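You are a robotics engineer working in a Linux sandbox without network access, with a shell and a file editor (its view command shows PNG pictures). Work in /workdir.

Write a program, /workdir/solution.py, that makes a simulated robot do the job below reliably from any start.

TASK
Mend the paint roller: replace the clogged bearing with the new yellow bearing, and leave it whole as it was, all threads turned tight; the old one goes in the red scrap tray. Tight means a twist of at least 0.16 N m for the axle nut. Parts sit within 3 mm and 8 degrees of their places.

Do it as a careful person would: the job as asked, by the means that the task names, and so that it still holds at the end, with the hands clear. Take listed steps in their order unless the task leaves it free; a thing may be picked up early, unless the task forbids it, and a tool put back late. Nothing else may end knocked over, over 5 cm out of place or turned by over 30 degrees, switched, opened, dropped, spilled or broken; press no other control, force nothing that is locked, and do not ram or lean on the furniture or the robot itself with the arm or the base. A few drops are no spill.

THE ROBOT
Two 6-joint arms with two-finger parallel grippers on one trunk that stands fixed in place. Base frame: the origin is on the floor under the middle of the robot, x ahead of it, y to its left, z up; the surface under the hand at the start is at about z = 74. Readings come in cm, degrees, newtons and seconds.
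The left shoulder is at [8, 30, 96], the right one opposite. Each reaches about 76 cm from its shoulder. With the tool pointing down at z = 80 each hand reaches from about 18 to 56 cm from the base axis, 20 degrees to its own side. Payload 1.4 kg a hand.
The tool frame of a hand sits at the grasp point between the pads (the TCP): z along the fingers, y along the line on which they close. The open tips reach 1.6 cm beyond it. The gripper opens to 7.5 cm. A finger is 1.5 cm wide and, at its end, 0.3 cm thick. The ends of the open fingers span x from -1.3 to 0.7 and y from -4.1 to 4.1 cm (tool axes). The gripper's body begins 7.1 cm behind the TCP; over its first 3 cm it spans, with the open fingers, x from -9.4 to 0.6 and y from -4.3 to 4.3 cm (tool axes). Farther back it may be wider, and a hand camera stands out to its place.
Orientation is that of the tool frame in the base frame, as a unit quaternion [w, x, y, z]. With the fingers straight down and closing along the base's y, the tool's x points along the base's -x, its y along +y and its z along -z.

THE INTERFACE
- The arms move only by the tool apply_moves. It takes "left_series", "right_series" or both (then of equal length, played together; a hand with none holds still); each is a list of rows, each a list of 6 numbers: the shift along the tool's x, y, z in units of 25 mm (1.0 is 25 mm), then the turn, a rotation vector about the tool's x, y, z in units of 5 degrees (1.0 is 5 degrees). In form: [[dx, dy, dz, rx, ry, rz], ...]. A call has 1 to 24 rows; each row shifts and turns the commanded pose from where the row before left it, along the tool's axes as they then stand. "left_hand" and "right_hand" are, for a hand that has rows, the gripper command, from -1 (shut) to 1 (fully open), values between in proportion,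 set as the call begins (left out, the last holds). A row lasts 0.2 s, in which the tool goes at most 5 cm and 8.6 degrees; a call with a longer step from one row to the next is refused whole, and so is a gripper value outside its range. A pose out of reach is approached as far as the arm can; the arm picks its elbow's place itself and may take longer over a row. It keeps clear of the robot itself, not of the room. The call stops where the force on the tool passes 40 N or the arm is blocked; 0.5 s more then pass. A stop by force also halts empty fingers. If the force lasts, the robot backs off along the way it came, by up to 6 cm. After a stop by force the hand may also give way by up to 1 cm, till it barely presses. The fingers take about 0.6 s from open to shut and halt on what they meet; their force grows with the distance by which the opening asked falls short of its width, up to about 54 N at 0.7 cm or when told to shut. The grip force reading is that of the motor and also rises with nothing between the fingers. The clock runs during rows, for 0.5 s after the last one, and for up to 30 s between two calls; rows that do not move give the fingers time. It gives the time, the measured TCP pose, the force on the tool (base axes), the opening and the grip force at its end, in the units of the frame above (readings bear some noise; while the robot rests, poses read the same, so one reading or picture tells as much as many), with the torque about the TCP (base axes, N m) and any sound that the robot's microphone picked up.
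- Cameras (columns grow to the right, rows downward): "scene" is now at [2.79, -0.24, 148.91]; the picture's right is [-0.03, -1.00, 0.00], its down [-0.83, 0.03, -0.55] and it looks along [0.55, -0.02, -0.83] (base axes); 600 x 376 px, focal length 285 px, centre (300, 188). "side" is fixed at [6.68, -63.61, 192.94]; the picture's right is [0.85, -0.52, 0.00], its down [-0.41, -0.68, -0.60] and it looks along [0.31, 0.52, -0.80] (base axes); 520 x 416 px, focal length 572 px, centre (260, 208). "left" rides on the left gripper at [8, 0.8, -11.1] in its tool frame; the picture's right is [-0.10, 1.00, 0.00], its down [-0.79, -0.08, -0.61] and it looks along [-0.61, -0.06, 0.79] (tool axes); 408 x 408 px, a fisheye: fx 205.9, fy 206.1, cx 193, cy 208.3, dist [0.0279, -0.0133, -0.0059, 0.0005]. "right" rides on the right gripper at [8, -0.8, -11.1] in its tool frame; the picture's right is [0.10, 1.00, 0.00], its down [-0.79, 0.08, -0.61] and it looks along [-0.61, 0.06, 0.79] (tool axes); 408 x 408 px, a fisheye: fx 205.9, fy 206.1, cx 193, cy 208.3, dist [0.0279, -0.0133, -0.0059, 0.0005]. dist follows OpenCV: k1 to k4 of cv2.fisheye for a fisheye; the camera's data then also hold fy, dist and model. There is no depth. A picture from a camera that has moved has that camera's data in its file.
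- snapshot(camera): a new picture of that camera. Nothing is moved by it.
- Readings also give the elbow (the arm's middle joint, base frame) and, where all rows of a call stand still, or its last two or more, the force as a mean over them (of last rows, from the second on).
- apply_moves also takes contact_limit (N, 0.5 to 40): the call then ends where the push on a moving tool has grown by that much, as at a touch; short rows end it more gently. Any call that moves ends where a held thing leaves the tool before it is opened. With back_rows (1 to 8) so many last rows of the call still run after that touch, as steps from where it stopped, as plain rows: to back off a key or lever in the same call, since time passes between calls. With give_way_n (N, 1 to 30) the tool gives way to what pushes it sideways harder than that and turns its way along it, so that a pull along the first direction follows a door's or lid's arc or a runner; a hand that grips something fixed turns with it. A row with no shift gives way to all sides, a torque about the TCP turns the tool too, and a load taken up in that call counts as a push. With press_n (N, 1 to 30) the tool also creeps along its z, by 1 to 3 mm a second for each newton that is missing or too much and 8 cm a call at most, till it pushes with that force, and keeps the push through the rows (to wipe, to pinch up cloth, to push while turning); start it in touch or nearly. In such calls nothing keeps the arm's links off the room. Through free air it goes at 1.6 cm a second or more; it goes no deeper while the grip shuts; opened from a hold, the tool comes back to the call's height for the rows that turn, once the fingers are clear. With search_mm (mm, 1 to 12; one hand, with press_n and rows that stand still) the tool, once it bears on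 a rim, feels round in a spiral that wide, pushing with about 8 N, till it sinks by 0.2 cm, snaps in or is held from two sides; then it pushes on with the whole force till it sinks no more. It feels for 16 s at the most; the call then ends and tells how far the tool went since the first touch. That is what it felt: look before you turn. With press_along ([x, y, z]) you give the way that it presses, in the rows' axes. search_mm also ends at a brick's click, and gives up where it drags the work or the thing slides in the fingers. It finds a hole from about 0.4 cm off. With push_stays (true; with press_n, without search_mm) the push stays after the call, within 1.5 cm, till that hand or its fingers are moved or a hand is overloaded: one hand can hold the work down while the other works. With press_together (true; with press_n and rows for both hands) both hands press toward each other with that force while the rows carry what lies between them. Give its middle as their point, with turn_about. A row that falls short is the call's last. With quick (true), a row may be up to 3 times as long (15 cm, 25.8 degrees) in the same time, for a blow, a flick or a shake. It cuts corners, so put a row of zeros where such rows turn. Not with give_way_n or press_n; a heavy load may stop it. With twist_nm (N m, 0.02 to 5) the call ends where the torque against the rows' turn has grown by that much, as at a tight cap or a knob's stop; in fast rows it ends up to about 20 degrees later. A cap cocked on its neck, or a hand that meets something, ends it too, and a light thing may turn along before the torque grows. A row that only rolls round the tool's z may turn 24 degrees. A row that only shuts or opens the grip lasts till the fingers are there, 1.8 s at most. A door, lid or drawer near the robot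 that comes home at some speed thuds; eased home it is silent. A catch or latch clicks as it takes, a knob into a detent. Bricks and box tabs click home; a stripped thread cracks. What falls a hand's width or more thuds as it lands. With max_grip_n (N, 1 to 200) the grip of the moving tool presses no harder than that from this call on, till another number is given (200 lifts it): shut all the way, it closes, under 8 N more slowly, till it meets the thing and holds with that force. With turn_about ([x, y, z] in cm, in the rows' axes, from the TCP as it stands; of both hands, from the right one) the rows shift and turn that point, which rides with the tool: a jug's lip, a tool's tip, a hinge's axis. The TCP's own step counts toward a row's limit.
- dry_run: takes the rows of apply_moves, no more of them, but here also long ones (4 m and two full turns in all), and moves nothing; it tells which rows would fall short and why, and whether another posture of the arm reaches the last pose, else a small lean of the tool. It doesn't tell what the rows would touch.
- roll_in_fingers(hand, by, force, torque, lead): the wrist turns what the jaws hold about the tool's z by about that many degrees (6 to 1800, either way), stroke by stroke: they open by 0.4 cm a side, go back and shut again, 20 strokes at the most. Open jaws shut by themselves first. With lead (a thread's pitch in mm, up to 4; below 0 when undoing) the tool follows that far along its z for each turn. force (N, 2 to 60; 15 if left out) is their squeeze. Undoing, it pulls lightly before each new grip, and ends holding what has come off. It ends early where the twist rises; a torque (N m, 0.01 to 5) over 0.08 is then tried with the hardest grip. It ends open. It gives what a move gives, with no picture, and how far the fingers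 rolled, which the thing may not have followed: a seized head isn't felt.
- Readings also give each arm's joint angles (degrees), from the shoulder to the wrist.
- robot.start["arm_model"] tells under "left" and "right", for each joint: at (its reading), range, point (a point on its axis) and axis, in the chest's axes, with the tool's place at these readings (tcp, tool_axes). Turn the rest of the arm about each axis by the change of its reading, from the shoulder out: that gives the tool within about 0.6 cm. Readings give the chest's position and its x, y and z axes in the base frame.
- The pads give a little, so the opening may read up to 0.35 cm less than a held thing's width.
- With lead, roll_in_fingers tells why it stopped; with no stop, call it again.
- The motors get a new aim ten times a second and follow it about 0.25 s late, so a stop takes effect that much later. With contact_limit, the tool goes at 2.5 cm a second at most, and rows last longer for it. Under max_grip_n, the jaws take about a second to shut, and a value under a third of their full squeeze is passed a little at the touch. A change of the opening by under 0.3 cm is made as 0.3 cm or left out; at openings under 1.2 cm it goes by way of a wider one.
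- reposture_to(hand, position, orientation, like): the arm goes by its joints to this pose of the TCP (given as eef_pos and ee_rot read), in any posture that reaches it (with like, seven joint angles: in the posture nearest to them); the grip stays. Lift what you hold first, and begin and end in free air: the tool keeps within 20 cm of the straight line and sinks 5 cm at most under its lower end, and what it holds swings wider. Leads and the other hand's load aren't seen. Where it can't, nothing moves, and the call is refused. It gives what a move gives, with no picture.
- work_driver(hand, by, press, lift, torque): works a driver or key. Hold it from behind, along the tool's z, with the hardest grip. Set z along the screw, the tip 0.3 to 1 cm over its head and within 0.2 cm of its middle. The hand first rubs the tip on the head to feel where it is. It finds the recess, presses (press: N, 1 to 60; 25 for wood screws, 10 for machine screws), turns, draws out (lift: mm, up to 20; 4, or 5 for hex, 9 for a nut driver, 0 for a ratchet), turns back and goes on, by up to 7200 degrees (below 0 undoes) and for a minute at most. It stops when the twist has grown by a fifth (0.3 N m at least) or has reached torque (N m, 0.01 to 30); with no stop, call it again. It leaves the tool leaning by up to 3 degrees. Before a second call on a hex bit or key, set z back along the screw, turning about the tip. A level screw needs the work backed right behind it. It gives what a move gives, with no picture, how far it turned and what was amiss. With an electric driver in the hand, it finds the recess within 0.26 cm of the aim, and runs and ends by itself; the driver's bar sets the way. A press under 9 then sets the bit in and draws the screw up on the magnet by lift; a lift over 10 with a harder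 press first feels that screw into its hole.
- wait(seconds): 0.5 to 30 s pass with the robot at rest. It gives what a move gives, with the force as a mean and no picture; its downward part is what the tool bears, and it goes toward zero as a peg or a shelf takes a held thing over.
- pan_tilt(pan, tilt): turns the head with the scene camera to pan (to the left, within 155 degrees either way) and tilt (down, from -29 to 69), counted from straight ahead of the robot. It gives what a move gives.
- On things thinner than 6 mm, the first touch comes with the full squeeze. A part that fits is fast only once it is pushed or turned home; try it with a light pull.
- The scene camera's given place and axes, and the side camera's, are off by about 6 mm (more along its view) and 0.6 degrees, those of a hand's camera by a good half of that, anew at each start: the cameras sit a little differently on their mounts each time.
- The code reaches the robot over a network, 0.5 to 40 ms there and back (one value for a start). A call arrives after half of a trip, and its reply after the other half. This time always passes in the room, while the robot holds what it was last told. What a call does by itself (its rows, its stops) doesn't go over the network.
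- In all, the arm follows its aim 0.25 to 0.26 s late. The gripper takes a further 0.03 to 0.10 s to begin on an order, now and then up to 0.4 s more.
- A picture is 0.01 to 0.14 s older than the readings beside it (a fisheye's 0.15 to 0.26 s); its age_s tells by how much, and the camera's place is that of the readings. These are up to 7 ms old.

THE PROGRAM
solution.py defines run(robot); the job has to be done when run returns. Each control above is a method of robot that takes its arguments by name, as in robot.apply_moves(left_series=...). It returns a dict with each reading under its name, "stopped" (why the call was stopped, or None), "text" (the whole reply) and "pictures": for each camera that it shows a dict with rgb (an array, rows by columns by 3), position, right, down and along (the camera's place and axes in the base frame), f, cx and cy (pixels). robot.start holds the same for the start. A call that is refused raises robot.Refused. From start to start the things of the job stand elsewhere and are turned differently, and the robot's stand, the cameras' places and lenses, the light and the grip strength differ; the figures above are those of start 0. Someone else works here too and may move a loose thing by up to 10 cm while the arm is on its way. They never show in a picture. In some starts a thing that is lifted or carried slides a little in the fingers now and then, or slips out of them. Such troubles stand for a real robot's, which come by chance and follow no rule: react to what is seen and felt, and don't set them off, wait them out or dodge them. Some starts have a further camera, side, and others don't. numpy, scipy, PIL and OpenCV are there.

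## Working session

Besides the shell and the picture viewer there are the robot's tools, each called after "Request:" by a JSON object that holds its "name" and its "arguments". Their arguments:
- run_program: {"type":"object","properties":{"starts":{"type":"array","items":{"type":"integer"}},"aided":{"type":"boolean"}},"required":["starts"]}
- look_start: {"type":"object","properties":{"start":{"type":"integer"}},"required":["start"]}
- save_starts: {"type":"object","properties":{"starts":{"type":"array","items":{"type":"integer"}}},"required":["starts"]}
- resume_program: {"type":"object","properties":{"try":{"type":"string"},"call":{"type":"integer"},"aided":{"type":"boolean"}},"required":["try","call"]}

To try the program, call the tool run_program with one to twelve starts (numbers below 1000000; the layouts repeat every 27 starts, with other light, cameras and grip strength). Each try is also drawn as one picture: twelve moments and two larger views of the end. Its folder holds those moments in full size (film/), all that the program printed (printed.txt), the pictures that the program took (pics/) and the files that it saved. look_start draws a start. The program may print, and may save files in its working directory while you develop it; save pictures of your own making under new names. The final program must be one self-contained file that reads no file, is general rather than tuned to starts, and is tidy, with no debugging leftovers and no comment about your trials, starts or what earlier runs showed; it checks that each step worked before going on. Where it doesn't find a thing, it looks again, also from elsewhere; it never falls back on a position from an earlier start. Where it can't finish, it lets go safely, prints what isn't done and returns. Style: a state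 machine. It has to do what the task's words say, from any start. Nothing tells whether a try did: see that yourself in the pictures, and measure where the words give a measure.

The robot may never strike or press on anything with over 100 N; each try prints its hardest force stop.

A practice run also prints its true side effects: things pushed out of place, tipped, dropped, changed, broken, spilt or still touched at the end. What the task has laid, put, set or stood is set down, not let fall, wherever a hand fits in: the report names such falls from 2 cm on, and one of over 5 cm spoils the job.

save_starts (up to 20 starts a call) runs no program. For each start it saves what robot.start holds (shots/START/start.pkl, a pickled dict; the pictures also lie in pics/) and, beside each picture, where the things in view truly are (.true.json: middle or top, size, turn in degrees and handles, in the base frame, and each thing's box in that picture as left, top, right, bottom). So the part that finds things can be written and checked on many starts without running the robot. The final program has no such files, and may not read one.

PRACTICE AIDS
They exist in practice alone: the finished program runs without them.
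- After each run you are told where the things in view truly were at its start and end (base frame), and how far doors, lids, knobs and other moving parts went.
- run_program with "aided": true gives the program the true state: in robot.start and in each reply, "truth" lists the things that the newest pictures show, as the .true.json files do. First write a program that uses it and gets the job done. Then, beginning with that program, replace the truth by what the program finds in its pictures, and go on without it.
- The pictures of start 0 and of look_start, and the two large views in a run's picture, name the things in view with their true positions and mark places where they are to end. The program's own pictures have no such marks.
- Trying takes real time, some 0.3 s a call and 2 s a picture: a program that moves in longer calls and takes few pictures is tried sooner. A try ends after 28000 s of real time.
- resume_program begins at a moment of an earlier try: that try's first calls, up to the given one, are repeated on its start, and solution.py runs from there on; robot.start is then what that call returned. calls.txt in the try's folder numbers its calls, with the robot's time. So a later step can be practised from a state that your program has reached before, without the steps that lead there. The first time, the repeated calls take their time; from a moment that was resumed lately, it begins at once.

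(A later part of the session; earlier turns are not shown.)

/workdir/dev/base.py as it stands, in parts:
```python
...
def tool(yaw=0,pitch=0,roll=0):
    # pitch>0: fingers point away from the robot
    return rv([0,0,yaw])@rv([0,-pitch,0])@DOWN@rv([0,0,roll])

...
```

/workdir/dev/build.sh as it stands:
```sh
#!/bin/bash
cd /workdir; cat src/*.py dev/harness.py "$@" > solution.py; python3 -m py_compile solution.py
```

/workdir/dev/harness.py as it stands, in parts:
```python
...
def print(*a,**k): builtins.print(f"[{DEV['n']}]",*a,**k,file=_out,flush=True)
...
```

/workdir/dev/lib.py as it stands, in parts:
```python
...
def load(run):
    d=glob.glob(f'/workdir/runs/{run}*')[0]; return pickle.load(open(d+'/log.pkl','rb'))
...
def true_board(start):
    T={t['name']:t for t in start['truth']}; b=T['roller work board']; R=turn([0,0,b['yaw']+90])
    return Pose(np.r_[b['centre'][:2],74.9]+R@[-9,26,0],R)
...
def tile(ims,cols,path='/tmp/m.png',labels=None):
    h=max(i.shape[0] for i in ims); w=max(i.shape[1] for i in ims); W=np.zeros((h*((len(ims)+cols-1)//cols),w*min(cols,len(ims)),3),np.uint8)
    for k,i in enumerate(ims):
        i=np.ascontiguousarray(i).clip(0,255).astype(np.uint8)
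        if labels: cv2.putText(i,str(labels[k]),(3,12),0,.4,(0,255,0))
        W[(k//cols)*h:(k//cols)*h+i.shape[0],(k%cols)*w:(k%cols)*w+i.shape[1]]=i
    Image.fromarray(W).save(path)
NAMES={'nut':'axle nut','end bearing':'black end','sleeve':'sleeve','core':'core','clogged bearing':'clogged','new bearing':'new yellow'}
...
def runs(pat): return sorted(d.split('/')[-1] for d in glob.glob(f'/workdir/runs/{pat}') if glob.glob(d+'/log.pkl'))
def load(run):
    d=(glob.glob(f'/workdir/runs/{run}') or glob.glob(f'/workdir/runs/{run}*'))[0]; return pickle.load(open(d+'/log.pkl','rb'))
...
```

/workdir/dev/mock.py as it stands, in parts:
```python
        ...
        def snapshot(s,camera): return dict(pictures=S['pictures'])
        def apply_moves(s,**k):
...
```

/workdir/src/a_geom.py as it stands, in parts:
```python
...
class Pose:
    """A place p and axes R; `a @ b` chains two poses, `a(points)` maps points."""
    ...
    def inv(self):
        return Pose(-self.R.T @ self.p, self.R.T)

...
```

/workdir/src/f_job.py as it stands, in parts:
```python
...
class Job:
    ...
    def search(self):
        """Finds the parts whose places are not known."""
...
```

View /tmp/m.png

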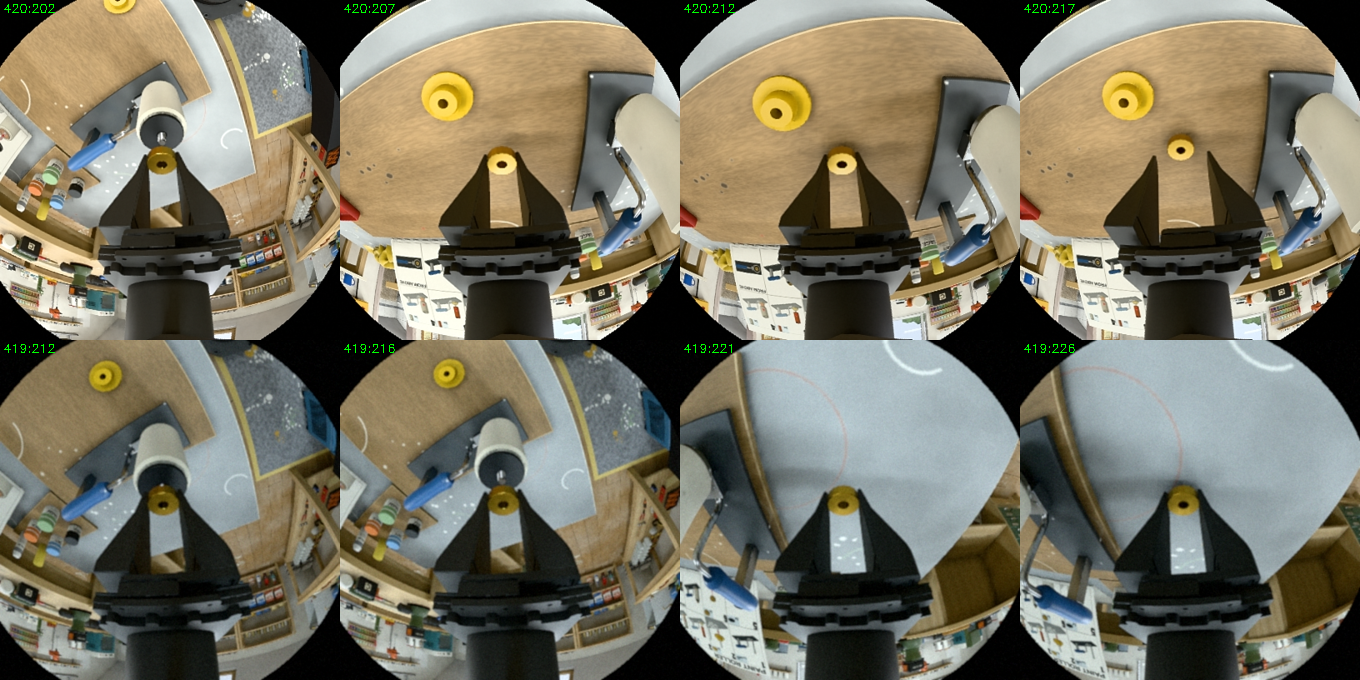

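```bash
cd /workdir && cat > dev/pics.py <<'E'
import os,re
def pics(run):
    """call number -> picture path of a run without a log"""
    ks=[int(l.split()[0]) for l in open(f'/workdir/runs/{run}/calls.txt') if l.split()[-1]=='snapshot']
    fs=sorted((int(f.split('_')[0]),f) for f in os.listdir(f'/workdir/runs/{run}/pics') if f.endswith('png') and not f.startswith('000'))
    assert len(ks)==len(fs),(len(ks),len(fs))
    return {k:f'/workdir/runs/{run}/pics/{f}' for k,(_,f) in zip(ks,fs)}
E
python3 - <<'E'
exec(open('/workdir/dev/lib.py').read()); exec(open('/workdir/dev/pics.py').read())
ims=[];lab=[]
for run,c in (('047_start420',204),('047_start419',213),('047_start424',268)):
    P=pics(run); ks=[k for k in P if k<c][-2:]+[k for k in P if k>c][:2]
    for k in ks:
        ims.append(np.array(Image.open(P[k]).convert('RGB').resize((330,330)))); lab.append(f'{run[-3:]}:{k}')
tile(ims,4,labels=lab)
E
```

```text
(no output)
```

View /tmp/m.png

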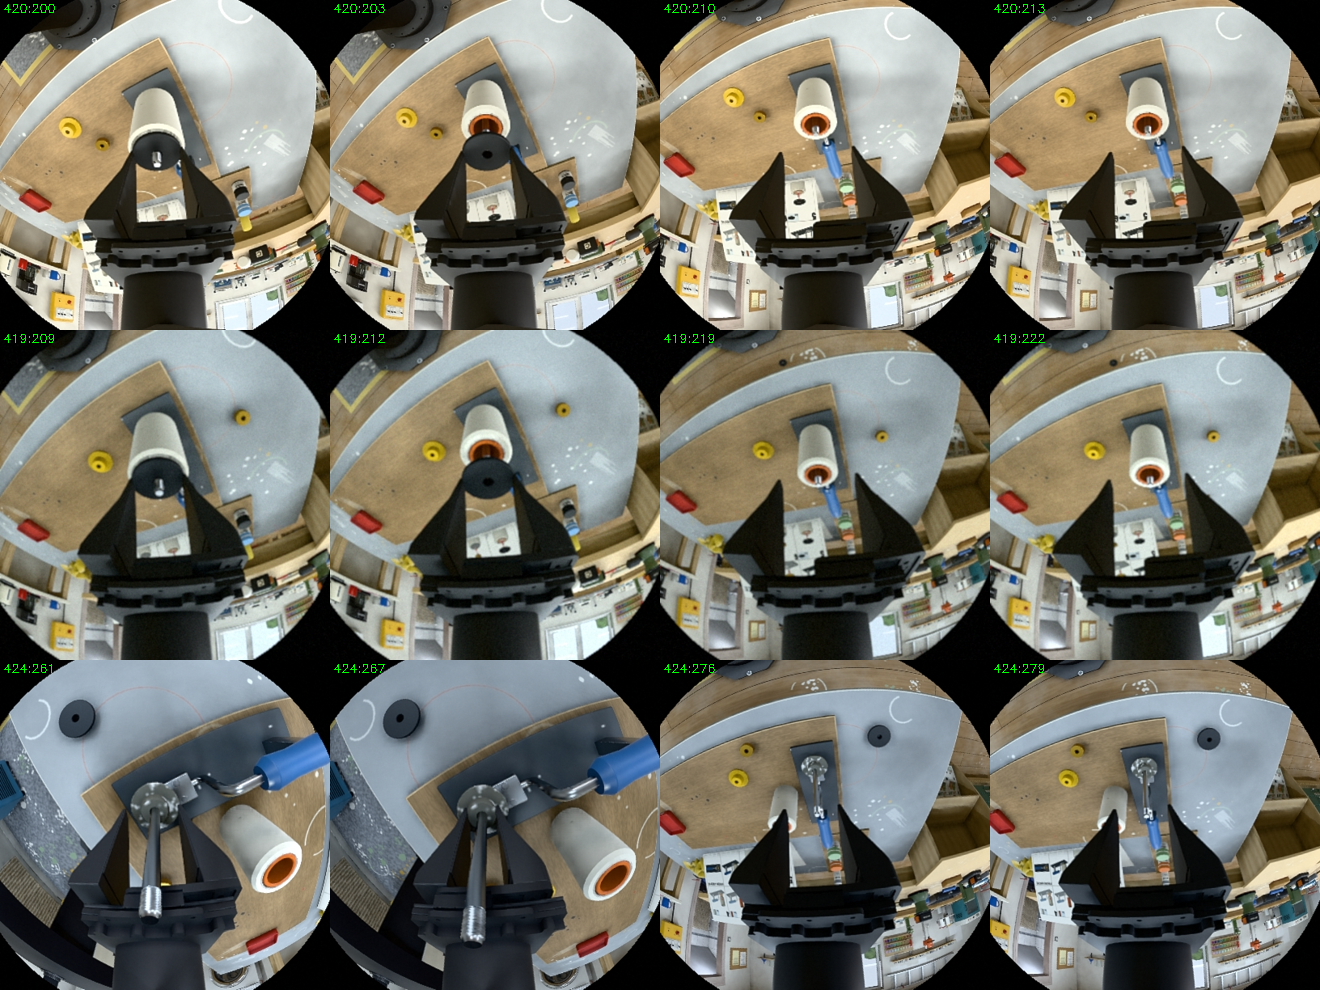

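```bash
cd /workdir && bash dev/build.sh
```

```text
(no output)
```

Request:
{"name": "run_program", "arguments": {"starts": [419,420,415,409], "aided": true}}

```text
start 419: the program ran to its end; ended at 1237 s after 768 calls; force stops 0; side effects: none; picture: runs/048_start419/film.png
truly, at the start (base frame, cm): new yellow bearing middle [49.5, 10.9, 75.7], turned 29.0 degrees; short roller sleeve middle [48.0, 23.0, 83.3], turned -90.0 degrees; black end bearing middle [48.0, 23.0, 88.3], turned -90.0 degrees; axle nut middle [48.0, 23.0, 89.7], turned -90.0 degrees; clogged bearing middle [48.0, 23.0, 78.7], turned -90.0 degrees; roller scrap top [56.0, -28.5, 75.3], turned -90.0 degrees; red scrap tray middle [56.0, -28.5, 76.0], turned -90.0 degrees; clamped roller frame middle [55.7, 23.0, 82.6], turned -90.0 degrees; roller work board middle [57.0, -3.0, 74.4], turned -90.0 degrees; wax pot middle [79.7, 32.0, 77.1], turned -90.0 degrees; green touch-up pot middle [79.7, 24.0, 77.5], turned -90.0 degrees
truly, at the end (base frame, cm): new yellow bearing middle [48.1, 23.1, 78.7], turned 12.0 degrees; short roller sleeve middle [48.0, 23.0, 83.3], turned -128.0 degrees; black end bearing middle [48.0, 23.1, 88.3], turned -78.0 degrees; axle nut middle [48.0, 23.0, 89.7], turned -164.0 degrees; clogged bearing middle [55.9, -28.7, 76.1], turned -74.0 degrees; roller scrap top [56.0, -28.5, 75.3], turned -90.0 degrees; red scrap tray middle [56.0, -28.5, 76.0], turned -90.0 degrees; clamped roller frame middle [55.8, 23.0, 82.6], turned -90.0 degrees

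start 420: the program ran to its end; ended at 1634 s after 1048 calls; force stops 0; side effects: roller nut on the floor; roller worn was dropped, not set down; picture: runs/048_start420/film.png
truly, at the start (base frame, cm): new yellow bearing middle [39.8, 6.5, 75.7], turned -14.0 degrees; short roller sleeve middle [43.0, 23.0, 83.3], turned -90.0 degrees; black end bearing middle [43.0, 23.0, 88.3], turned -90.0 degrees; axle nut middle [43.0, 23.0, 89.7], turned -90.0 degrees; clogged bearing middle [43.0, 23.0, 78.7], turned -90.0 degrees; roller scrap top [51.0, -28.5, 75.3], turned -90.0 degrees; red scrap tray middle [51.0, -28.5, 76.0], turned -90.0 degrees; clamped roller frame middle [50.7, 23.0, 82.6], turned -90.0 degrees; roller work board middle [52.0, -3.0, 74.4], turned -90.0 degrees; wax pot middle [74.7, 32.0, 77.1], turned -90.0 degrees; green touch-up pot middle [74.7, 24.0, 77.5], turned -90.0 degrees
truly, at the end (base frame, cm): new yellow bearing middle [39.8, 6.5, 75.7], turned -14.0 degrees; orange roller core middle [52.6, 13.4, 79.9], turned -85.0 degrees; short roller sleeve middle [52.6, 13.3, 79.8], turned -85.0 degrees; black end bearing middle [39.6, 36.3, 74.5], turned -58.0 degrees; axle nut middle [53.2, 47.9, 1.2], turned -167.0 degrees; clogged bearing middle [38.1, -1.0, 75.7], turned -85.0 degrees; roller scrap top [51.0, -28.5, 75.3], turned -90.0 degrees; red scrap tray middle [51.0, -28.5, 76.0], turned -90.0 degrees; clamped roller frame middle [50.8, 22.9, 82.6], turned -90.0 degrees

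start 415: the program ran to its end; ended at 1204 s after 753 calls; force stops 0; side effects: none; picture: runs/048_start415/film.png
truly, at the start (base frame, cm): new yellow bearing middle [43.2, 0.7, 75.7], turned 127.0 degrees; short roller sleeve middle [43.0, 23.0, 83.3], turned -90.0 degrees; black end bearing middle [43.0, 23.0, 88.3], turned -90.0 degrees; axle nut middle [43.0, 23.0, 89.7], turned -90.0 degrees; clogged bearing middle [43.0, 23.0, 78.7], turned -90.0 degrees; roller scrap top [51.0, -28.5, 75.3], turned -90.0 degrees; red scrap tray middle [51.0, -28.5, 76.0], turned -90.0 degrees; clamped roller frame middle [50.7, 23.0, 82.6], turned -90.0 degrees; roller work board middle [52.0, -3.0, 74.4], turned -90.0 degrees; wax pot middle [74.7, 32.0, 77.1], turned -90.0 degrees; green touch-up pot middle [74.7, 24.0, 77.5], turned -90.0 degrees
truly, at the end (base frame, cm): new yellow bearing middle [43.0, 23.0, 78.7], turned 125.0 degrees; short roller sleeve middle [42.9, 22.9, 83.3], turned -86.0 degrees; black end bearing middle [43.0, 23.0, 88.3], turned -79.0 degrees; axle nut middle [43.0, 23.0, 89.7], turned -153.0 degrees; clogged bearing middle [50.8, -28.7, 76.1], turned -106.0 degrees; roller scrap top [51.0, -28.5, 75.3], turned -90.0 degrees; red scrap tray middle [51.0, -28.5, 76.0], turned -90.0 degrees; clamped roller frame middle [50.7, 23.0, 82.6], turned -90.0 degrees

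start 409: the program ran to its end; ended at 1305 s after 809 calls; force stops 0; side effects: none; picture: runs/048_start409/film.png
truly, at the start (base frame, cm): new yellow bearing middle [49.9, 3.1, 75.7], turned -112.0 degrees; short roller sleeve middle [48.0, 23.0, 83.3], turned -90.0 degrees; black end bearing middle [48.0, 23.0, 88.3], turned -90.0 degrees; axle nut middle [48.0, 23.0, 89.7], turned -90.0 degrees; clogged bearing middle [48.0, 23.0, 78.7], turned -90.0 degrees; roller scrap top [56.0, -28.5, 75.3], turned -90.0 degrees; red scrap tray middle [56.0, -28.5, 76.0], turned -90.0 degrees; clamped roller frame middle [55.7, 23.0, 82.6], turned -90.0 degrees; roller work board middle [57.0, -3.0, 74.4], turned -90.0 degrees; wax pot middle [79.7, 32.0, 77.1], turned -90.0 degrees; green touch-up pot middle [79.7, 24.0, 77.5], turned -90.0 degrees
truly, at the end (base frame, cm): new yellow bearing middle [48.0, 23.0, 78.7], turned -97.0 degrees; short roller sleeve middle [47.9, 22.9, 83.3], turned -88.0 degrees; black end bearing middle [48.0, 23.0, 88.4], turned -76.0 degrees; axle nut middle [48.0, 23.0, 89.7], turned -148.0 degrees; clogged bearing middle [56.4, -28.8, 76.1], turned -153.0 degrees; roller scrap top [56.0, -28.5, 75.3], turned -90.0 degrees; red scrap tray middle [56.0, -28.5, 76.0], turned -90.0 degrees; clamped roller frame middle [55.7, 23.0, 82.6], turned -90.0 degrees
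```

```bash
cd /workdir; for s in 419 420 415 409; do echo "== $s"; grep -n "STOP\|Trouble\|SOUND" runs/048_start$s/out.txt | cut -c1-140 | head -20; done; n=$(grep -n "STOP" runs/048_start420/out.txt | head -1 | cut -d: -f1); sed -n "$((n-10)),$((n+14))p" runs/048_start420/out.txt | cut -c1-180
```

```text
== 419
466:[702] Trouble: the clogged bearing is not where it was.
== 420
105:[168] SOUND heard: thud, thud
106:[169] SOUND heard: thud
108:[169] Trouble: the fingers missed the nut.
182:[253] Trouble: the nut is nowhere in sight.
250:[320] Trouble: the nut is nowhere in sight.
318:[387] Trouble: the nut is nowhere in sight.
386:[454] Trouble: the nut is nowhere in sight.
454:[521] Trouble: the nut is nowhere in sight.
523:[588] Trouble: the nut is nowhere in sight.
591:[655] Trouble: the nut is nowhere in sight.
659:[722] Trouble: the nut is nowhere in sight.
727:[789] Trouble: the nut is nowhere in sight.
795:[856] Trouble: the nut is nowhere in sight.
927:[1022] Trouble: apply_moves was refused: row 1 steps farther than a row can; nothing moved.
937:[1029] Trouble: apply_moves was refused: row 1 steps farther than a row can; nothing moved.
942:[1036] STOPPED stopped in row 3 (left hand): the force on the tool changed by as much as was asked; the commanded pose now lies on the r
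944:[1038] SOUND heard: thud
== 415
== 409
[1023]    TRUE nut [ 10.2  24.9 -73.7] tilt 90 foot -75.4 | believed [ -4.05 -16.84   0.  ]
[1023] recover
[1023]  set_down [ -4. -25.   0.]
[1023]   travel [ -4.14 -25.27   4.82]
[1027]      fit clogged bearing [ -4.49 -24.11  15.41] tilt 4.2 moved [-0.01 -0.   -0.  ] agree 0.74 col 0.83 | err [-0.03  0.24  0.15] tilt 4 foot 15.0
[1029] Trouble: apply_moves was refused: row 1 steps farther than a row can; nothing moved.
[1029] give_up
[1029]  set_down [ -4. -25.   0.]
[1029]   travel [ -4.13 -25.27   4.82]
[1033]      fit clogged bearing [ -4.55 -24.    15.01] tilt 3.8 moved [0.01 0.   0.01] agree 0.76 col 0.86 | err [0.02 0.24 0.16] tilt 4 foot 14.6
[1036] STOPPED stopped in row 3 (left hand): the force on the tool changed by as much as was asked; the commanded pose now lies on the row's line, as far along as the tool got
[1036]  let_go clogged bearing [ -4.68 -24.15  14.33]
[1038] SOUND heard: thud
[1039]  park
[1039]   travel [-11.32  25.04  22.2 ]
[1042]  park
[1042]   travel [-11.11 -70.06  22.87]
[1044] Not done: the new bearing is not on the axle; the sleeve is not on the axle; the end bearing is not on the axle; the nut is not on the axle; the nut is not tightened; the cl
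```

```bash
cd /workdir && sed -n '62,116p' runs/048_start420/out.txt | cut -c1-175; echo ...; sed -n '853,872p;912,930p' runs/048_start420/out.txt | cut -c1-150
```

```text
[100]     = measure_nut 0.42
[102]     after turn_wrist tcp [-0.08  0.06 17.16] lag [ 0.1 -0.7 -0.3  0.2 -0.5 -0.4] F [-1.2, 0.7, -2.4] T [0.01, -0.03, 0.04] w 3.86 0.0
[104]       settle 1 calls [ 0.13  0.09 -0.06] -> [ 0.06 -0.02 -0.08] 0.2 deg
[106]     after shut tcp [-0.14  0.1  16.58] lag [ 0.   0.  -0.1  0.1 -0.3 -0.1] F [0.7, -0.5, 1.1] T [-0.03, 0.05, 0.03] w 2.58 45.8
[107]     after turn_wrist tcp [-0.23 -0.27 16.64] lag [-0.2  0.2 -0.4 -0.   1.   0.7] F [0.0, -1.9, 0.5] T [-0.08, -0.31, 0.01] w 2.58 45.9
[109]     after turn_wrist tcp [ 0.2   0.   17.04] lag [ 0.1 -0.4 -0.3  0.9 -0.5 -0.6] F [1.0, -0.7, -0.2] T [0.04, -0.1, 0.01] w 3.88 0.0
[111]       settle 1 calls [0.14 0.12 0.26] -> [0.02 0.04 0.08] 0.3 deg
[113]     after shut tcp [-0.13  0.09 16.51] lag [ 0.1  0.3 -0.1  0.1 -0.2 -0. ] F [1.0, 0.2, 1.3] T [-0.01, -0.08, 0.06] w 2.45 44.7
[114]     after turn_wrist tcp [-0.22 -0.27 16.57] lag [-0.2  0.1 -0.4  0.1  1.   0.7] F [-3.3, -0.1, -1.5] T [-0.15, -0.34, -0.04] w 2.43 44.2
[116]     after turn_wrist tcp [ 0.03  0.   16.99] lag [ 0.1 -0.5 -0.4  0.6 -0.4 -0.4] F [1.5, 0.0, -1.3] T [-0.02, -0.04, 0.05] w 3.84 0.2
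[119]       settle 2 calls [0.18 0.06 0.29] -> [-0.05  0.07  0.01] 0.2 deg
[121]     after shut tcp [-0.13  0.08 16.62] lag [-0.   0.   0.2 -0.2 -0.2 -0.3] F [3.1, 0.2, 1.6] T [-0.03, 0.11, -0.01] w 2.55 46.2
[122]     after turn_wrist tcp [-0.3  -0.28 16.69] lag [-0.2 -0.3 -0.2  0.5  1.1  0.7] F [0.8, -1.0, -0.8] T [-0.11, -0.1, -0.12] w 2.55 45.7
[124]     after turn_wrist tcp [ 0.02  0.07 17.45] lag [ 0.2 -0.7 -0.1  0.1 -0.4 -0.3] F [1.3, 0.7, -0.7] T [0.05, -0.05, 0.02] w 3.84 0.1
[125]       settle 0 calls [ 0.06  0.07 -0.05] -> [ 0.06  0.07 -0.05] 0.2 deg
[127]     after shut tcp [-0.13  0.07 16.73] lag [ 0.2 -0.2  0.2 -0.3 -0.3 -0.3] F [3.5, 0.6, 1.9] T [-0.02, 0.14, 0.01] w 2.58 46.2
[128]     after turn_wrist tcp [-0.24 -0.3  16.8 ] lag [-0.2  0.3 -0.5  0.2  1.1  1. ] F [-1.3, -1.3, 0.6] T [-0.04, -0.3, -0.07] w 2.58 46.1
[130]      fit end bearing [-0.04  0.01 12.91] tilt 0.0 moved [-0.05  0.02  0.01] agree 0.95 col 0.94 | err [-0.04  0.11  0.06] tilt 0 foot 12.9
[130]      fit nut [-0.03  0.   14.64] tilt 0.0 moved [ 0.01 -0.   -0.06] agree 0.98 col 0.99 | err [-0.03  0.1  -0.01] tilt 0 foot 14.7
[130]      fit nut [-0.04 -0.01 14.66] tilt 0.0 moved [-0.05 -0.   -0.01] agree 0.98 col 0.99 | err [-0.04  0.09  0.01] tilt 0 foot 14.7
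[130]     = measure_nut 0.64
[132]     after turn_wrist tcp [ 0.11  0.02 17.25] lag [ 0.2 -0.1 -0.3  0.6 -0.3 -0.4] F [0.7, -0.5, -1.1] T [0.06, -0.08, 0.01] w 3.88 0.0
[134]       settle 1 calls [0.12 0.09 0.13] -> [ 0.03  0.01 -0.  ] 0.3 deg
[136]     after shut tcp [-0.12  0.15 16.71] lag [ 0.1  0.   0.2 -0.2 -0.2 -0.1] F [0.4, 0.6, 0.7] T [0.03, 0.02, 0.0] w 2.51 46.0
[137]     after turn_wrist tcp [-0.27 -0.27 16.76] lag [-0.3 -0.2 -0.   0.3  0.7  0.6] F [-2.8, -0.5, -1.8] T [-0.04, 0.08, -0.09] w 2.43 42.0
[139]     after turn_wrist tcp [ 0.03  0.04 17.36] lag [ 0.2 -0.7 -0.4  0.5 -0.4 -0.4] F [-1.4, 0.1, -2.1] T [0.03, -0.06, 0.05] w 3.84 0.2
[141]       settle 1 calls [0.11 0.08 0.02] -> [0.02 0.01 0.01] 0.3 deg
[143]     after shut tcp [-0.11  0.21 16.77] lag [ 0.2 -0.   0.  -0.1 -0.2  0.1] F [-0.5, -1.0, 0.3] T [0.03, -0.17, 0.04] w 2.55 45.9
[144]     after turn_wrist tcp [-0.24 -0.25 16.81] lag [-0.1  0.  -0.4  0.   1.1  0.9] F [-3.6, 0.1, -2.5] T [-0.19, -0.38, -0.03] w 2.55 45.9
[146]     after turn_wrist tcp [ 0.09  0.05 17.2 ] lag [ 0.3 -0.5 -0.3  0.6 -0.2 -0.2] F [0.8, -0.7, -1.2] T [0.05, -0.05, 0.03] w 3.84 0.0
[150]       settle 3 calls [0.08 0.01 0.25] -> [ 0.02 -0.01  0.07] 0.2 deg
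[152]     after shut tcp [-0.11  0.11 16.79] lag [-0.   0.2 -0.  -0.1 -0.2 -0.2] F [0.5, 0.3, 0.4] T [-0.02, -0.09, 0.02] w 2.58 46.5
[153]     after turn_wrist tcp [-0.2  -0.25 16.9 ] lag [-0.3  0.  -0.6  0.4  0.7  0.7] F [-1.5, -0.4, -1.7] T [-0.07, -0.08, -0.05] w 2.58 46.4
[155]     after turn_wrist tcp [-0.03  0.06 17.4 ] lag [ 0.3 -0.6 -0.3  0.3 -0.2 -0.5] F [-1.2, 0.0, -2.0] T [0.06, -0.03, 0.03] w 3.88 0.1
[157]       settle 1 calls [0.13 0.17 0.12] -> [0.07 0.03 0.06] 0.7 deg
[159]     after shut tcp [-0.13  0.11 16.84] lag [-0.1 -0.   0.1 -0.1 -0.2 -0. ] F [-0.3, 1.2, -0.2] T [-0.01, -0.05, -0.02] w 2.43 44.8
[160]     after turn_wrist tcp [-0.18 -0.31 17.12] lag [-0.3 -0.2 -0.2 -0.   0.8  0.8] F [-4.3, -1.2, -1.1] T [0.01, -0.05, -0.05] w 2.43 45.1
[162]      fit end bearing [-0.03  0.02 12.9 ] tilt 0.0 moved [-0.04  0.04  0.  ] agree 0.91 col 0.94 | err [-0.03  0.12  0.05] tilt 0 foot 12.9
[162]      fit nut [ 0.02 -0.   15.07] tilt 0.1 moved [ 0.05 -0.02  0.15] agree 0.86 col 0.99 | err [-0.08  0.1   0.02] tilt 1 foot 15.1
[162]      fit nut [ 0.08  0.07 14.98] tilt 0.0 moved [0.07 0.09 0.01] agree 0.89 col 0.99 | err [-0.02  0.17 -0.07] tilt 1 foot 15.1
[162]     = measure_nut 1.07
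[164]     after turn_wrist tcp [ 0.06  0.06 17.64] lag [ 0.1 -0.  -0.3  0.2 -0.3 -0.6] F [-1.8, 0.9, -1.6] T [0.04, -0.03, 0.03] w 3.84 0.1
[167]       settle 2 calls [ 0.06  0.15 -0.11] -> [ 0.07 -0.09 -0.  ] 0.6 deg
[168] SOUND heard: thud, thud
[169] SOUND heard: thud
[169]     after shut tcp [-0.03  0.29 17.04] lag [ 0.1 -0.1 -0.1 -0.1 -0.1  0. ] F [2.3, -0.1, 0.8] T [-0.02, 0.02, 0.04] w 0.0 3.6
[169] Trouble: the fingers missed the nut.
[170]    TRUE clogged bearing [ 0.  -0.1  3.8] tilt 0 foot 3.0 | believed [0. 0. 3.]
[170]    TRUE new bearing [ -3.2 -16.5   0.8] tilt 0 foot 0.0 | believed [ -3.19 -16.5    0.  ]
[170]    TRUE sleeve [ 0.  -0.1  8.4] tilt 0 foot 3.5 | believed [0.  0.  3.5]
[170]    TRUE end bearing [ 0.  -0.1 13.4] tilt 0 foot 12.9 | believed [-0.03  0.02 12.9 ]
[170]    TRUE nut [ 10.2  24.8 -73.6] tilt 95 foot -75.4 | believed [ 0.08  0.07 14.97]
[170] recover
[173] inspect
[173]  park
...
[911]  park
[911]  travel [-1.55 13.03 21.25]
[914]      fit nut [ -3.46 -15.36  -0.  ] tilt 0.0 moved [ 0.04  0.14 -0.  ] agree 0.52 col 1.00 | err [-13.66 -40.26  74.45] tilt 90 foot -75.4
[914]  park
[914]   travel [-11.28  25.04  22.4 ]
[916]  travel [ -6.66 -34.49  21.25]
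[920]      fit nut [ -2.81 -17.34   0.01] tilt 0.0 moved [0.69 0.66 0.01] agree 0.56 col 1.00 | err [-13.01 -42.24  74.46] tilt 90 foot -75.4
[920]      fit nut [ -0.75 -49.43   0.  ] tilt 0.0 moved [ 0.25 -0.43  0.  ] agree 0.34 col 0.25 | err [-10.95 -74.33  74.45] tilt 90 foot -75.4
[920]  park
[920]  travel [ -2.67 -43.8   21.25]
[923]      fit nut [ -4.05 -16.84   0.01] tilt 0.0 moved [-0.05  0.66  0.01] agree 0.61 col 1.00 | err [-14.25 -41.74  74.46] tilt 90 foot -75.4
[923] take_off
[923]  approach end bearing None 0.2
[924]   travel [-0.31 -0.   18.39]
[928]      fit end bearing [-0.12 -0.1  12.89] tilt 0.2 moved [-0.1  -0.02 -0.01] agree 0.89 col 1.00 | err [-0.12  0.    0.04] tilt 0 foot 12.9
[932]      fit end bearing [-0.1  -0.11 12.89] tilt 0.2 moved [-0.09 -0.04 -0.01] agree 0.84 col 0.99 | err [-0.1  -0.01  0.04] tilt 0 foot 12.9
[932]       settle 0 calls [ 0.16 -0.1  -0.03] -> [ 0.16 -0.1  -0.03] 0.2 deg
[936]       settle 3 calls [ 0.05 -0.13 -0.22] -> [-0.04 -0.05  0.02] 0.6 deg
[936]     = approach True
[938]     after shut tcp [-0.19  0.04 15.29] lag [-0.   0.1  0.  -0.1 -0.1  0.1] F [-2.1, 0.3, -0.3] T [0.01, -0.02, -0.01] w 4.26 17.0
[997] take_off
[997]  approach clogged bearing None 0.0
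[998]   travel [-0.17 -0.3  18.36]
[1003]      fit clogged bearing [-0.09 -0.03  3.  ] tilt 0.0 moved [-0.07  0.    0.  ] agree 0.86 col 1.00 | err [0.01 0.07 0.05] tilt 0 foot 3.0
[1007]      fit clogged bearing [-0.1  -0.03  3.02] tilt 0.0 moved [-0.05  0.02  0.02] agree 0.83 col 0.84 | err [0.   0.07 0.07] tilt 0 foot 3.0
[1007]       settle 0 calls [ 0.23 -0.08  0.01] -> [ 0.23 -0.08  0.01] 0.2 deg
[1011]       settle 3 calls [ 0.    0.01 -0.09] -> [ 0.02  0.03 -0.03] 0.9 deg
[1011]     = approach True
[1013]     after shut tcp [-0.22 -0.29  5.39] lag [-0.1  0.  -0.2  0.1  0.2  0.1] F [-0.8, -0.5, -0.3] T [-0.02, -0.03, 0.02] w 2.55 16.9
[1015]      fit clogged bearing [-0.03 -0.05  3.02] tilt 0.0 moved [ 0.07 -0.02  0.02] agree 0.92 col 0.94 | err [-0.03  0.05 -0.03] tilt 0 foot 3.0
[1015] set_aside
[1017]     after carry part [-0.04 -0.04 16.64] lag [-0.2 -0.9 -0.7  0.6  0.5 -0.2] F [-1.1, 0.0, -2.5] T [-0.05, -0.04, -0.01] w 2.55 16.3
[1019]      fit clogged bearing [ 0.16 -0.1  16.7 ] tilt 0.4 moved [-0.01  0.    0.02] agree 0.83 col 0.90 | err [-0.04  0.    0.05] tilt 0 foot 16.6
[1019]  set_down [ -4. -25.   0.]
[1019]   travel [ -4.14 -25.27   4.82]
[1022] Trouble: apply_moves was refused: row 1 steps farther than a row can; nothing moved.
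[1023]    TRUE clogged bearing [ -4.6 -24.2  16.2] tilt 4 foot 15.2 | believed [ 0.16 -0.1  16.7 ]
[1023]    TRUE new bearing [ -3.2 -16.5   0.8] tilt 0 foot 0.0 | believed [ -3.15 -16.53   0.  ]
[1023]    TRUE sleeve [ 9.6 -9.7  4.9] tilt 0 foot 0.0 | believed [ 9.64 -9.69  0.  ]
```

```bash
cd /workdir
cat > solution.py <<'E'
def run(robot):
    r = robot.start
    print([l for l in r['text'].split('\n') if not l.startswith(('right', 'chest', 'head'))][:14])
    for k in range(8):
        print(r.get('clock'), [(t['centre'], t['tilt']) for t in r.get('truth', []) if 'black end' in t['name']])
        r = robot.snapshot(camera='scene') if k % 2 == 0 else robot.apply_moves(right_series=[[0] * 6])
        if 'heard' in r['text']: print([l for l in r['text'].split('\n') if 'heard' in l])
E
```

```text
(no output)
```

Request:
{"name": "resume_program", "arguments": {"try": "047_start420", "call": 204, "aided": true}}

```text
start 420: the program ran to its end; ended at 393 s after 8 calls; force stops 0; side effects: roller end on the floor; picture: runs/049_start420/film.png
truly, at the start (base frame, cm): new yellow bearing middle [39.8, 6.5, 75.7], turned -14.0 degrees; short roller sleeve middle [43.0, 23.0, 83.3], turned -90.0 degrees; black end bearing middle [43.0, 23.0, 88.3], turned -90.0 degrees; axle nut middle [43.0, 23.0, 89.7], turned -90.0 degrees; clogged bearing middle [43.0, 23.0, 78.7], turned -90.0 degrees; roller scrap top [51.0, -28.5, 75.3], turned -90.0 degrees; red scrap tray middle [51.0, -28.5, 76.0], turned -90.0 degrees; clamped roller frame middle [50.7, 23.0, 82.6], turned -90.0 degrees; roller work board middle [52.0, -3.0, 74.4], turned -90.0 degrees; wax pot middle [74.7, 32.0, 77.1], turned -90.0 degrees; green touch-up pot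 middle [74.7, 24.0, 77.5], turned -90.0 degrees
truly, at the end (base frame, cm): new yellow bearing middle [39.8, 6.5, 75.7], turned -14.0 degrees; orange roller core middle [43.0, 23.0, 83.4], turned -90.0 degrees; short roller sleeve middle [43.0, 23.0, 83.3], turned -90.0 degrees; black end bearing middle [34.8, 43.3, 0.5], turned 109.0 degrees; axle nut middle [46.1, 9.9, 75.6], turned -151.0 degrees; roller scrap top [51.0, -28.5, 75.3], turned -90.0 degrees; clamped roller frame middle [50.8, 23.0, 82.6], turned -90.0 degrees; red scrap tray middle [51.0, -28.5, 76.0], turned -90.0 degrees; wax pot middle [74.7, 32.0, 77.1], turned -90.0 degrees; green touch-up pot middle [74.7, 24.0, 77.5], turned -90.0 degrees; roller work board middle [52.0, -3.0, 74.4], turned -90.0 degrees
['clock: 390.3', 'left_eef_pos: [41.07, 33.91, 95.8]', 'left_ee_rot: [0.075, -0.029, 0.997, 0.003]', 'left_wrist_force: [-2.7, -0.6, -0.3]', 'left_ft_torque: [0.01, -0.01, 0.05]', 'left_width: 1.88', 'left_finger_force: 0.0', 'left_joint angles: [-6.2, 19.5, 0.0, 85.8, 66.1, 89.6, -2.9]', 'left_elbow: [16.71, 31.19, 120.92]', "left joints allow a turn about the tool's z of: [120.0, -120.0]", 'heard: thud, thud, thud', 'stopped in row 14 (left hand): the held thing left the tool; the commanded pose is now the measured one']
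390.3 [([34.8, 43.3, 0.6], 178)]
None [([34.8, 43.3, 0.6], 180)]
391.1 [([34.8, 43.3, 0.5], 180)]
None [([34.8, 43.3, 0.5], 180)]
391.8 [([34.8, 43.3, 0.5], 180)]
None [([34.8, 43.3, 0.5], 180)]
392.6 [([34.8, 43.3, 0.5], 180)]
None [([34.8, 43.3, 0.5], 180)]
```

Request:
{"name": "resume_program", "arguments": {"try": "047_start419", "call": 213, "aided": true}}

```text
start 419: the program ran to its end; ended at 398 s after 8 calls; force stops 0; side effects: roller end on the floor; picture: runs/050_start419/film.png
truly, at the start (base frame, cm): new yellow bearing middle [49.5, 10.9, 75.7], turned 29.0 degrees; short roller sleeve middle [48.0, 23.0, 83.3], turned -90.0 degrees; black end bearing middle [48.0, 23.0, 88.3], turned -90.0 degrees; axle nut middle [48.0, 23.0, 89.7], turned -90.0 degrees; clogged bearing middle [48.0, 23.0, 78.7], turned -90.0 degrees; roller scrap top [56.0, -28.5, 75.3], turned -90.0 degrees; red scrap tray middle [56.0, -28.5, 76.0], turned -90.0 degrees; clamped roller frame middle [55.7, 23.0, 82.6], turned -90.0 degrees; roller work board middle [57.0, -3.0, 74.4], turned -90.0 degrees; wax pot middle [79.7, 32.0, 77.1], turned -90.0 degrees; green touch-up pot middle [79.7, 24.0, 77.5], turned -90.0 degrees
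truly, at the end (base frame, cm): new yellow bearing middle [49.5, 10.9, 75.7], turned 29.0 degrees; orange roller core middle [48.0, 23.0, 83.4], turned -90.0 degrees; short roller sleeve middle [48.0, 23.0, 83.3], turned -90.0 degrees; black end bearing middle [38.3, 9.2, 0.5], turned 73.0 degrees; axle nut middle [53.1, 36.3, 74.7], turned -142.0 degrees; roller scrap top [56.0, -28.5, 75.3], turned -90.0 degrees; clamped roller frame middle [55.8, 23.0, 82.6], turned -90.0 degrees; wax pot middle [79.7, 32.0, 77.1], turned -90.0 degrees; red scrap tray middle [56.0, -28.5, 76.0], turned -90.0 degrees; green touch-up pot middle [79.7, 24.0, 77.5], turned -90.0 degrees; roller work board middle [57.0, -3.0, 74.4], turned -90.0 degrees
['clock: 395.1', 'left_eef_pos: [46.4, 32.02, 95.76]', 'left_ee_rot: [0.089, -0.006, 0.996, -0.009]', 'left_wrist_force: [-4.2, -1.6, -0.8]', 'left_ft_torque: [-0.02, 0.01, 0.07]', 'left_width: 1.27', 'left_finger_force: 0.0', 'left_joint angles: [-3.2, 30.5, 0.0, 70.0, 69.4, 88.5, -2.4]', 'left_elbow: [21.42, 30.9, 118.78]', "left joints allow a turn about the tool's z of: [120.0, -120.0]", 'heard: thud, thud', 'stopped in row 13 (left hand): the held thing left the tool; the commanded pose is now the measured one']
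395.1 [([38.3, 9.2, 0.5], 180)]
None [([38.3, 9.2, 0.5], 180)]
395.9 [([38.3, 9.2, 0.5], 180)]
None [([38.3, 9.2, 0.5], 180)]
396.6 [([38.3, 9.2, 0.5], 180)]
None [([38.3, 9.2, 0.5], 180)]
397.4 [([38.3, 9.2, 0.5], 180)]
None [([38.3, 9.2, 0.5], 180)]
```

```bash
cd /workdir && cat > /tmp/t12.py <<'E'
exec(open('/workdir/dev/lib.py').read())
import re,os
for run in runs('03[2-7]*')+runs('04*'):
    txt=open(f'/workdir/runs/{run}/out.txt').read()
    ks=[int(k) for k in re.findall(r'\[(\d+)\] Trouble: (?:the \w+ arm was stopped.*left the tool|.*slipped out)',txt)]
    if not ks: continue
    L=load(run); calls=[x for x in L['log'] if x[0]=='call']
    if 'truth' not in L['start']: continue
    try: B=true_board(L['start'])
    except KeyError: continue
    for k in ks:
        j=max(i for i in range(k) if calls[i][3].get('stopped') or i==k-3); c=calls[j]; side='left' if 'left_series' in c[2] else 'right'
        held=[x[2]['held'] for x in L['log'] if x[0]=='look' and x[2]['n']<=j][-1]
        def where(r): return [(B.inv(t['centre']).round(1).tolist(),t['tilt']) for t in r.get('truth',[]) if held and NAMES[held] in t['name']]
        prev=[x for x in calls[:j] if side+'_width' in x[3]][-1][3]
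        print(run,j+1,held,c[3]['stopped'] and c[3]['stopped'][11:18],'of',len(c[2].get(side+'_series',[])),'w',prev[side+'_width'],c[3].get(side+'_width'),'tcp',B.inv(c[3][side+'_eef_pos']).round(1),where(prev),'->',where(c[3]),where(calls[j+3][3]),re.findall('heard.*',c[3]['text']))
E
python3 /tmp/t12.py 2>&1 | cut -c1-260
cat > /tmp/t13.py <<'E'
import re,glob
for f in sorted(glob.glob('/workdir/runs/04[348]*/out.txt')+glob.glob('/workdir/runs/036*/out.txt')):
    t=open(f).read(); a=t.index('] unscrew'); b=t.index('] set_aside') if '] set_aside' in t else len(t); s=t[a:b]; out=[]; n=0
    for l in s.split('\n'):
        if 'after shut' in l: n+=1; z0=float(re.search(r'\[ *\S+ +\S+ +([\d.]+) *\] lag',l)[1])
        m=re.search(r'fit nut .*foot ([\d.]+)',l)
        if m and n>=12 and (not out or out[-1]!=f'{n}:{m[1]}'): out.append(f'{n}:{m[1]}')
        if 'nut_is_free' in l and 'after' in l: out.append('T%d:%.2f'%(n,float(re.search(r'\[ *\S+ +\S+ +([\d.]+) *\] lag',l)[1])))
    print(f.split('/')[-2],' '.join(out))
E
python3 /tmp/t13.py | cut -c1-120
```

```text
035_start50 566 nut row 7 ( of 24 w 2.45 0.0 tcp [  1.9 -12.   10.1] [([1.6, -11.9, 2.8], 1)] -> [([-0.5, -12.1, 1.2], 90)] [([-0.5, -12.1, 1.2], 90)] []
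035_start50 1026 None row 4 ( of 6 w 2.31 1.46 tcp [-3.6 11.2  2.6] [] -> [] [] []
043_start241 567 None row 3 ( of 6 w 4.25 1.6 tcp [-4.9 -7.5  3.4] [] -> [] [] []
044_start322 475 end bearing row 1 ( of 2 w 3.97 2.59 tcp [ 0.   0.3 17.7] [([0.0, 0.0, 14.5], 5)] -> [([0.0, 0.0, 13.4], 0)] [([0.0, 0.0, 13.4], 0)] []
036_start41 12:14.7 16:14.8 17:14.8 T17:15.69
036_start42 12:14.7 16:14.8 19:14.9 T19:15.60
036_start44 12:14.7 16:14.8 19:14.8 T19:15.58
036_start47 12:14.7 16:14.8 17:14.8 T17:14.86 19:14.8 T19:15.34
036_start49 12:14.7 16:14.8 17:14.8 T17:15.51
036_start51 12:14.7 16:14.9 17:14.9 T17:15.53
036_start52 12:14.7 16:15.1 17:14.9 T17:15.43
036_start53 12:14.7 16:14.8 17:14.8 T17:15.49
036_start57 12:14.7 16:14.8 17:14.8 T17:15.45
036_start66 12:14.7 15:14.8 T15:15.71
036_start67 12:14.7 15:14.9 T15:15.59
036_start93 12:14.7 15:14.8 T15:15.62
043_start201 12:14.7 16:14.8 17:14.8 T17:15.42
043_start203 12:14.7 16:14.8 17:14.8 T17:15.76
043_start221 12:14.7 16:14.8 19:14.8 T19:15.56
043_start234 12:14.7 16:14.8 17:14.8 T17:15.73
043_start236 12:14.7 16:14.8 17:14.8 T17:15.29
043_start241 12:14.7 16:14.8 17:14.9 T17:15.23
043_start245 12:14.7 16:14.8 17:14.8 T17:15.54
043_start249 12:14.7 16:14.8 17:14.8 T17:15.53
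043_start278 12:14.7 16:14.8 17:14.9 T17:15.61
043_start280 12:14.7 16:14.9 17:14.8 T17:15.26
043_start292 12:14.7 16:14.8 17:14.8 T17:15.22
043_start53 12:14.7 16:14.8 17:14.8 T17:15.24
044_start245 12:14.7 16:14.8 17:14.8 T17:15.74
044_start298 12:14.7 16:14.8 17:14.9 T17:15.56
044_start300 12:14.7 16:14.8 17:14.8 T17:15.51
044_start304 12:14.7 16:15.0 17:14.8 T17:15.34
044_start305 12:14.7 16:14.8 19:14.8 T19:15.44
044_start308 12:14.7 16:14.8 17:14.8 T17:15.42
044_start310 12:14.7 16:14.8 17:14.8 T17:15.63
044_start313 12:14.7 16:14.8 17:15.0 T17:15.72
044_start318 12:14.7 16:15.0 17:15.0 T17:15.78
044_start320 12:14.7 16:14.8 19:14.8 T19:15.26
044_start322 12:14.7 16:14.8 17:14.8 T17:15.76
044_start53 12:14.7 16:14.8 17:14.8 T17:15.66
048_start409 12:14.7 16:14.9 17:14.8 T17:15.64
048_start415 12:14.7 16:14.8 17:14.8 T17:15.51
048_start419 12:14.7 16:14.8 17:14.8 T17:15.54
048_start420 12:14.7 16:15.1
```

```bash
cd /workdir && cat > /tmp/t14.py <<'E'
exec(open('/workdir/dev/lib.py').read())
import re
depth=[]
for run in runs('036*')+runs('04[348]*'):
    L=load(run); looks_=[x[2] for x in L['log'] if x[0]=='look']; txt=open(f'/workdir/runs/{run}/out.txt').read()
    fits={}
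    for m in re.finditer(r'\[(\d+)\] +fit ([a-z ]+) \[(.*?)\] tilt ([\d.]+) moved \[(.*?)\] agree ([\d.]+)',txt): fits[(int(m[1]),m[2])]=(np.array(m[3].split(),float),np.array(m[5].split(),float),float(m[6]),float(m[4]))
    out=[]; first=None; trip=0; last=None
    for v in looks_:
        h=v['held']
        if h and (v['n'],h) in fits:
            p,mv,ag,tilt=fits[(v['n'],h)]; tool=Pose(*v['tool'])
            if h=='end bearing' and last!=h:
                trip+=1; tip=tool((0,0,1.6)); depth.append((trip,p[2]+1.1-tip[2],run))
            if np.linalg.norm(mv)>.2 and ag>.6: out.append(f"{v['n']}:{h[:3]}{(tool.R.T@mv).round(1).tolist()}t{tilt:.0f}z{p[2]:.0f}")
        last=h
    if out: print(run[2:].replace('start',''),' '.join(out[:5]))
for t in (1,2): print(t,np.percentile([d[1] for d in depth if d[0]==t],[0,10,50,90,100]))
E
python3 /tmp/t14.py 2>&1 | cut -c1-220
```

```text
6_41 847:clo[-0.3, 0.0, 0.5]t3z2
6_42 400:sle[-0.0, -0.3, -0.1]t2z17 437:sle[0.1, -0.2, -0.1]t1z4
6_44 412:sle[-0.0, -0.2, -0.1]t2z17 427:sle[-0.2, -0.0, 0.0]t1z4
6_47 405:sle[-0.2, -0.0, 0.1]t0z4 716:clo[-0.4, 0.0, 0.5]t3z2
6_49 480:sle[0.2, -0.1, -0.1]t1z4 909:clo[-0.3, 0.0, 0.4]t2z0
6_51 734:clo[-0.1, 0.0, 0.4]t2z2 745:clo[-0.1, 0.0, 0.2]t5z0
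6_52 450:sle[-0.2, -0.0, 0.1]t0z4
6_57 296:sle[-0.0, -0.2, -0.1]t2z6 424:sle[-0.1, -0.3, -0.0]t2z17
6_66 448:sle[0.0, -0.2, -0.1]t2z16 485:sle[-0.2, -0.0, 0.1]t1z4 1238:clo[-0.2, 0.0, 0.3]t4z0
6_67 528:sle[-0.2, -0.0, 0.1]t0z4 953:clo[-0.2, 0.1, 0.4]t4z0
6_93 365:sle[0.0, -0.2, -0.1]t2z16 403:sle[0.1, -0.1, -0.1]t1z4
3_201 549:end[-0.1, 0.0, 0.2]t3z14 887:clo[-0.2, 0.0, 0.3]t4z0
3_203 392:sle[-0.0, -0.2, -0.2]t2z16 411:sle[-0.2, 0.0, 0.1]t0z4 781:clo[-0.3, 0.0, 0.4]t1z0
3_221 253:sle[-0.0, -0.2, -0.1]t2z6 388:sle[-0.1, -0.2, -0.1]t1z17 685:clo[-0.3, 0.1, 0.4]t2z2 691:clo[0.3, -0.0, -0.4]t10z3
3_234 743:clo[-0.2, -0.0, 0.4]t4z2 755:clo[-0.1, 0.0, 0.2]t6z0
3_236 393:sle[-0.3, 0.0, 0.1]t0z4 746:clo[-0.2, 0.0, 0.3]t6z0
3_241 429:sle[-0.4, -0.0, 0.2]t0z3 445:sle[0.2, -0.1, -0.1]t1z4 929:clo[-0.2, 0.0, 0.4]t5z0
3_245 436:sle[-0.0, -0.2, -0.1]t1z17
3_249 732:clo[-0.2, 0.0, 0.4]t4z2 739:clo[0.2, 0.0, -0.2]t6z3
3_278 701:clo[-0.1, 0.0, 0.3]t3z2 708:clo[0.2, -0.0, -0.2]t2z3
3_280 368:sle[-0.0, -0.2, -0.1]t1z16 385:sle[-0.2, -0.0, 0.0]t1z4 433:end[-0.1, -0.0, 0.2]t2z14 688:clo[-0.3, -0.0, 0.4]t2z2 695:clo[0.1, -0.0, -0.2]t3z3
3_292 418:sle[-0.4, 0.0, 0.2]t0z4 469:end[-0.1, -0.0, 0.2]t2z14 737:clo[-0.1, 0.0, 0.2]t3z2
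4_245 530:end[-0.1, 0.0, 0.2]t4z14 802:clo[-0.3, -0.0, 0.5]t4z2
4_300 456:sle[0.0, -0.2, -0.1]t2z17 845:clo[-0.4, 0.0, 0.5]t2z0
4_304 263:sle[-0.0, -0.2, -0.1]t1z7 266:sle[-0.0, -0.2, -0.2]t1z17
4_305 797:clo[-0.2, 0.0, 0.4]t4z2
4_308 421:sle[0.0, -0.1, -0.2]t1z17 781:clo[-0.2, 0.1, 0.5]t3z2
4_310 580:sle[-0.3, -0.0, 0.1]t0z4
4_313 415:sle[-0.0, -0.3, -0.1]t2z17 894:clo[-0.0, 0.1, 0.3]t4z2 901:clo[0.2, -0.0, -0.2]t0z3 905:clo[-0.1, 0.0, 0.2]t5z0
4_318 925:clo[-0.3, 0.1, 0.4]t3z1
4_320 758:clo[-0.3, 0.1, 0.4]t2z2
4_322 427:sle[-0.4, -0.0, 0.2]t1z4 786:clo[0.3, 0.0, -0.3]t3z3
4_53 756:clo[-0.3, 0.1, 0.4]t2z2 763:clo[0.4, -0.0, -0.5]t1z4 768:clo[0.2, -0.0, -0.1]t8z0
8_409 418:sle[-0.1, -0.3, -0.0]t2z17 797:clo[-0.3, 0.1, 0.5]t1z-0
8_415 388:sle[-0.0, -0.2, -0.1]t1z17 730:clo[-0.1, 0.0, 0.4]t4z2 742:clo[-0.3, 0.0, 0.4]t1z0
8_420 988:sle[-0.0, -0.2, -0.1]t2z2
1 [0.16 0.2  0.3  0.37 0.43]
2 [0.21 0.42 0.49 0.56 0.79]
```

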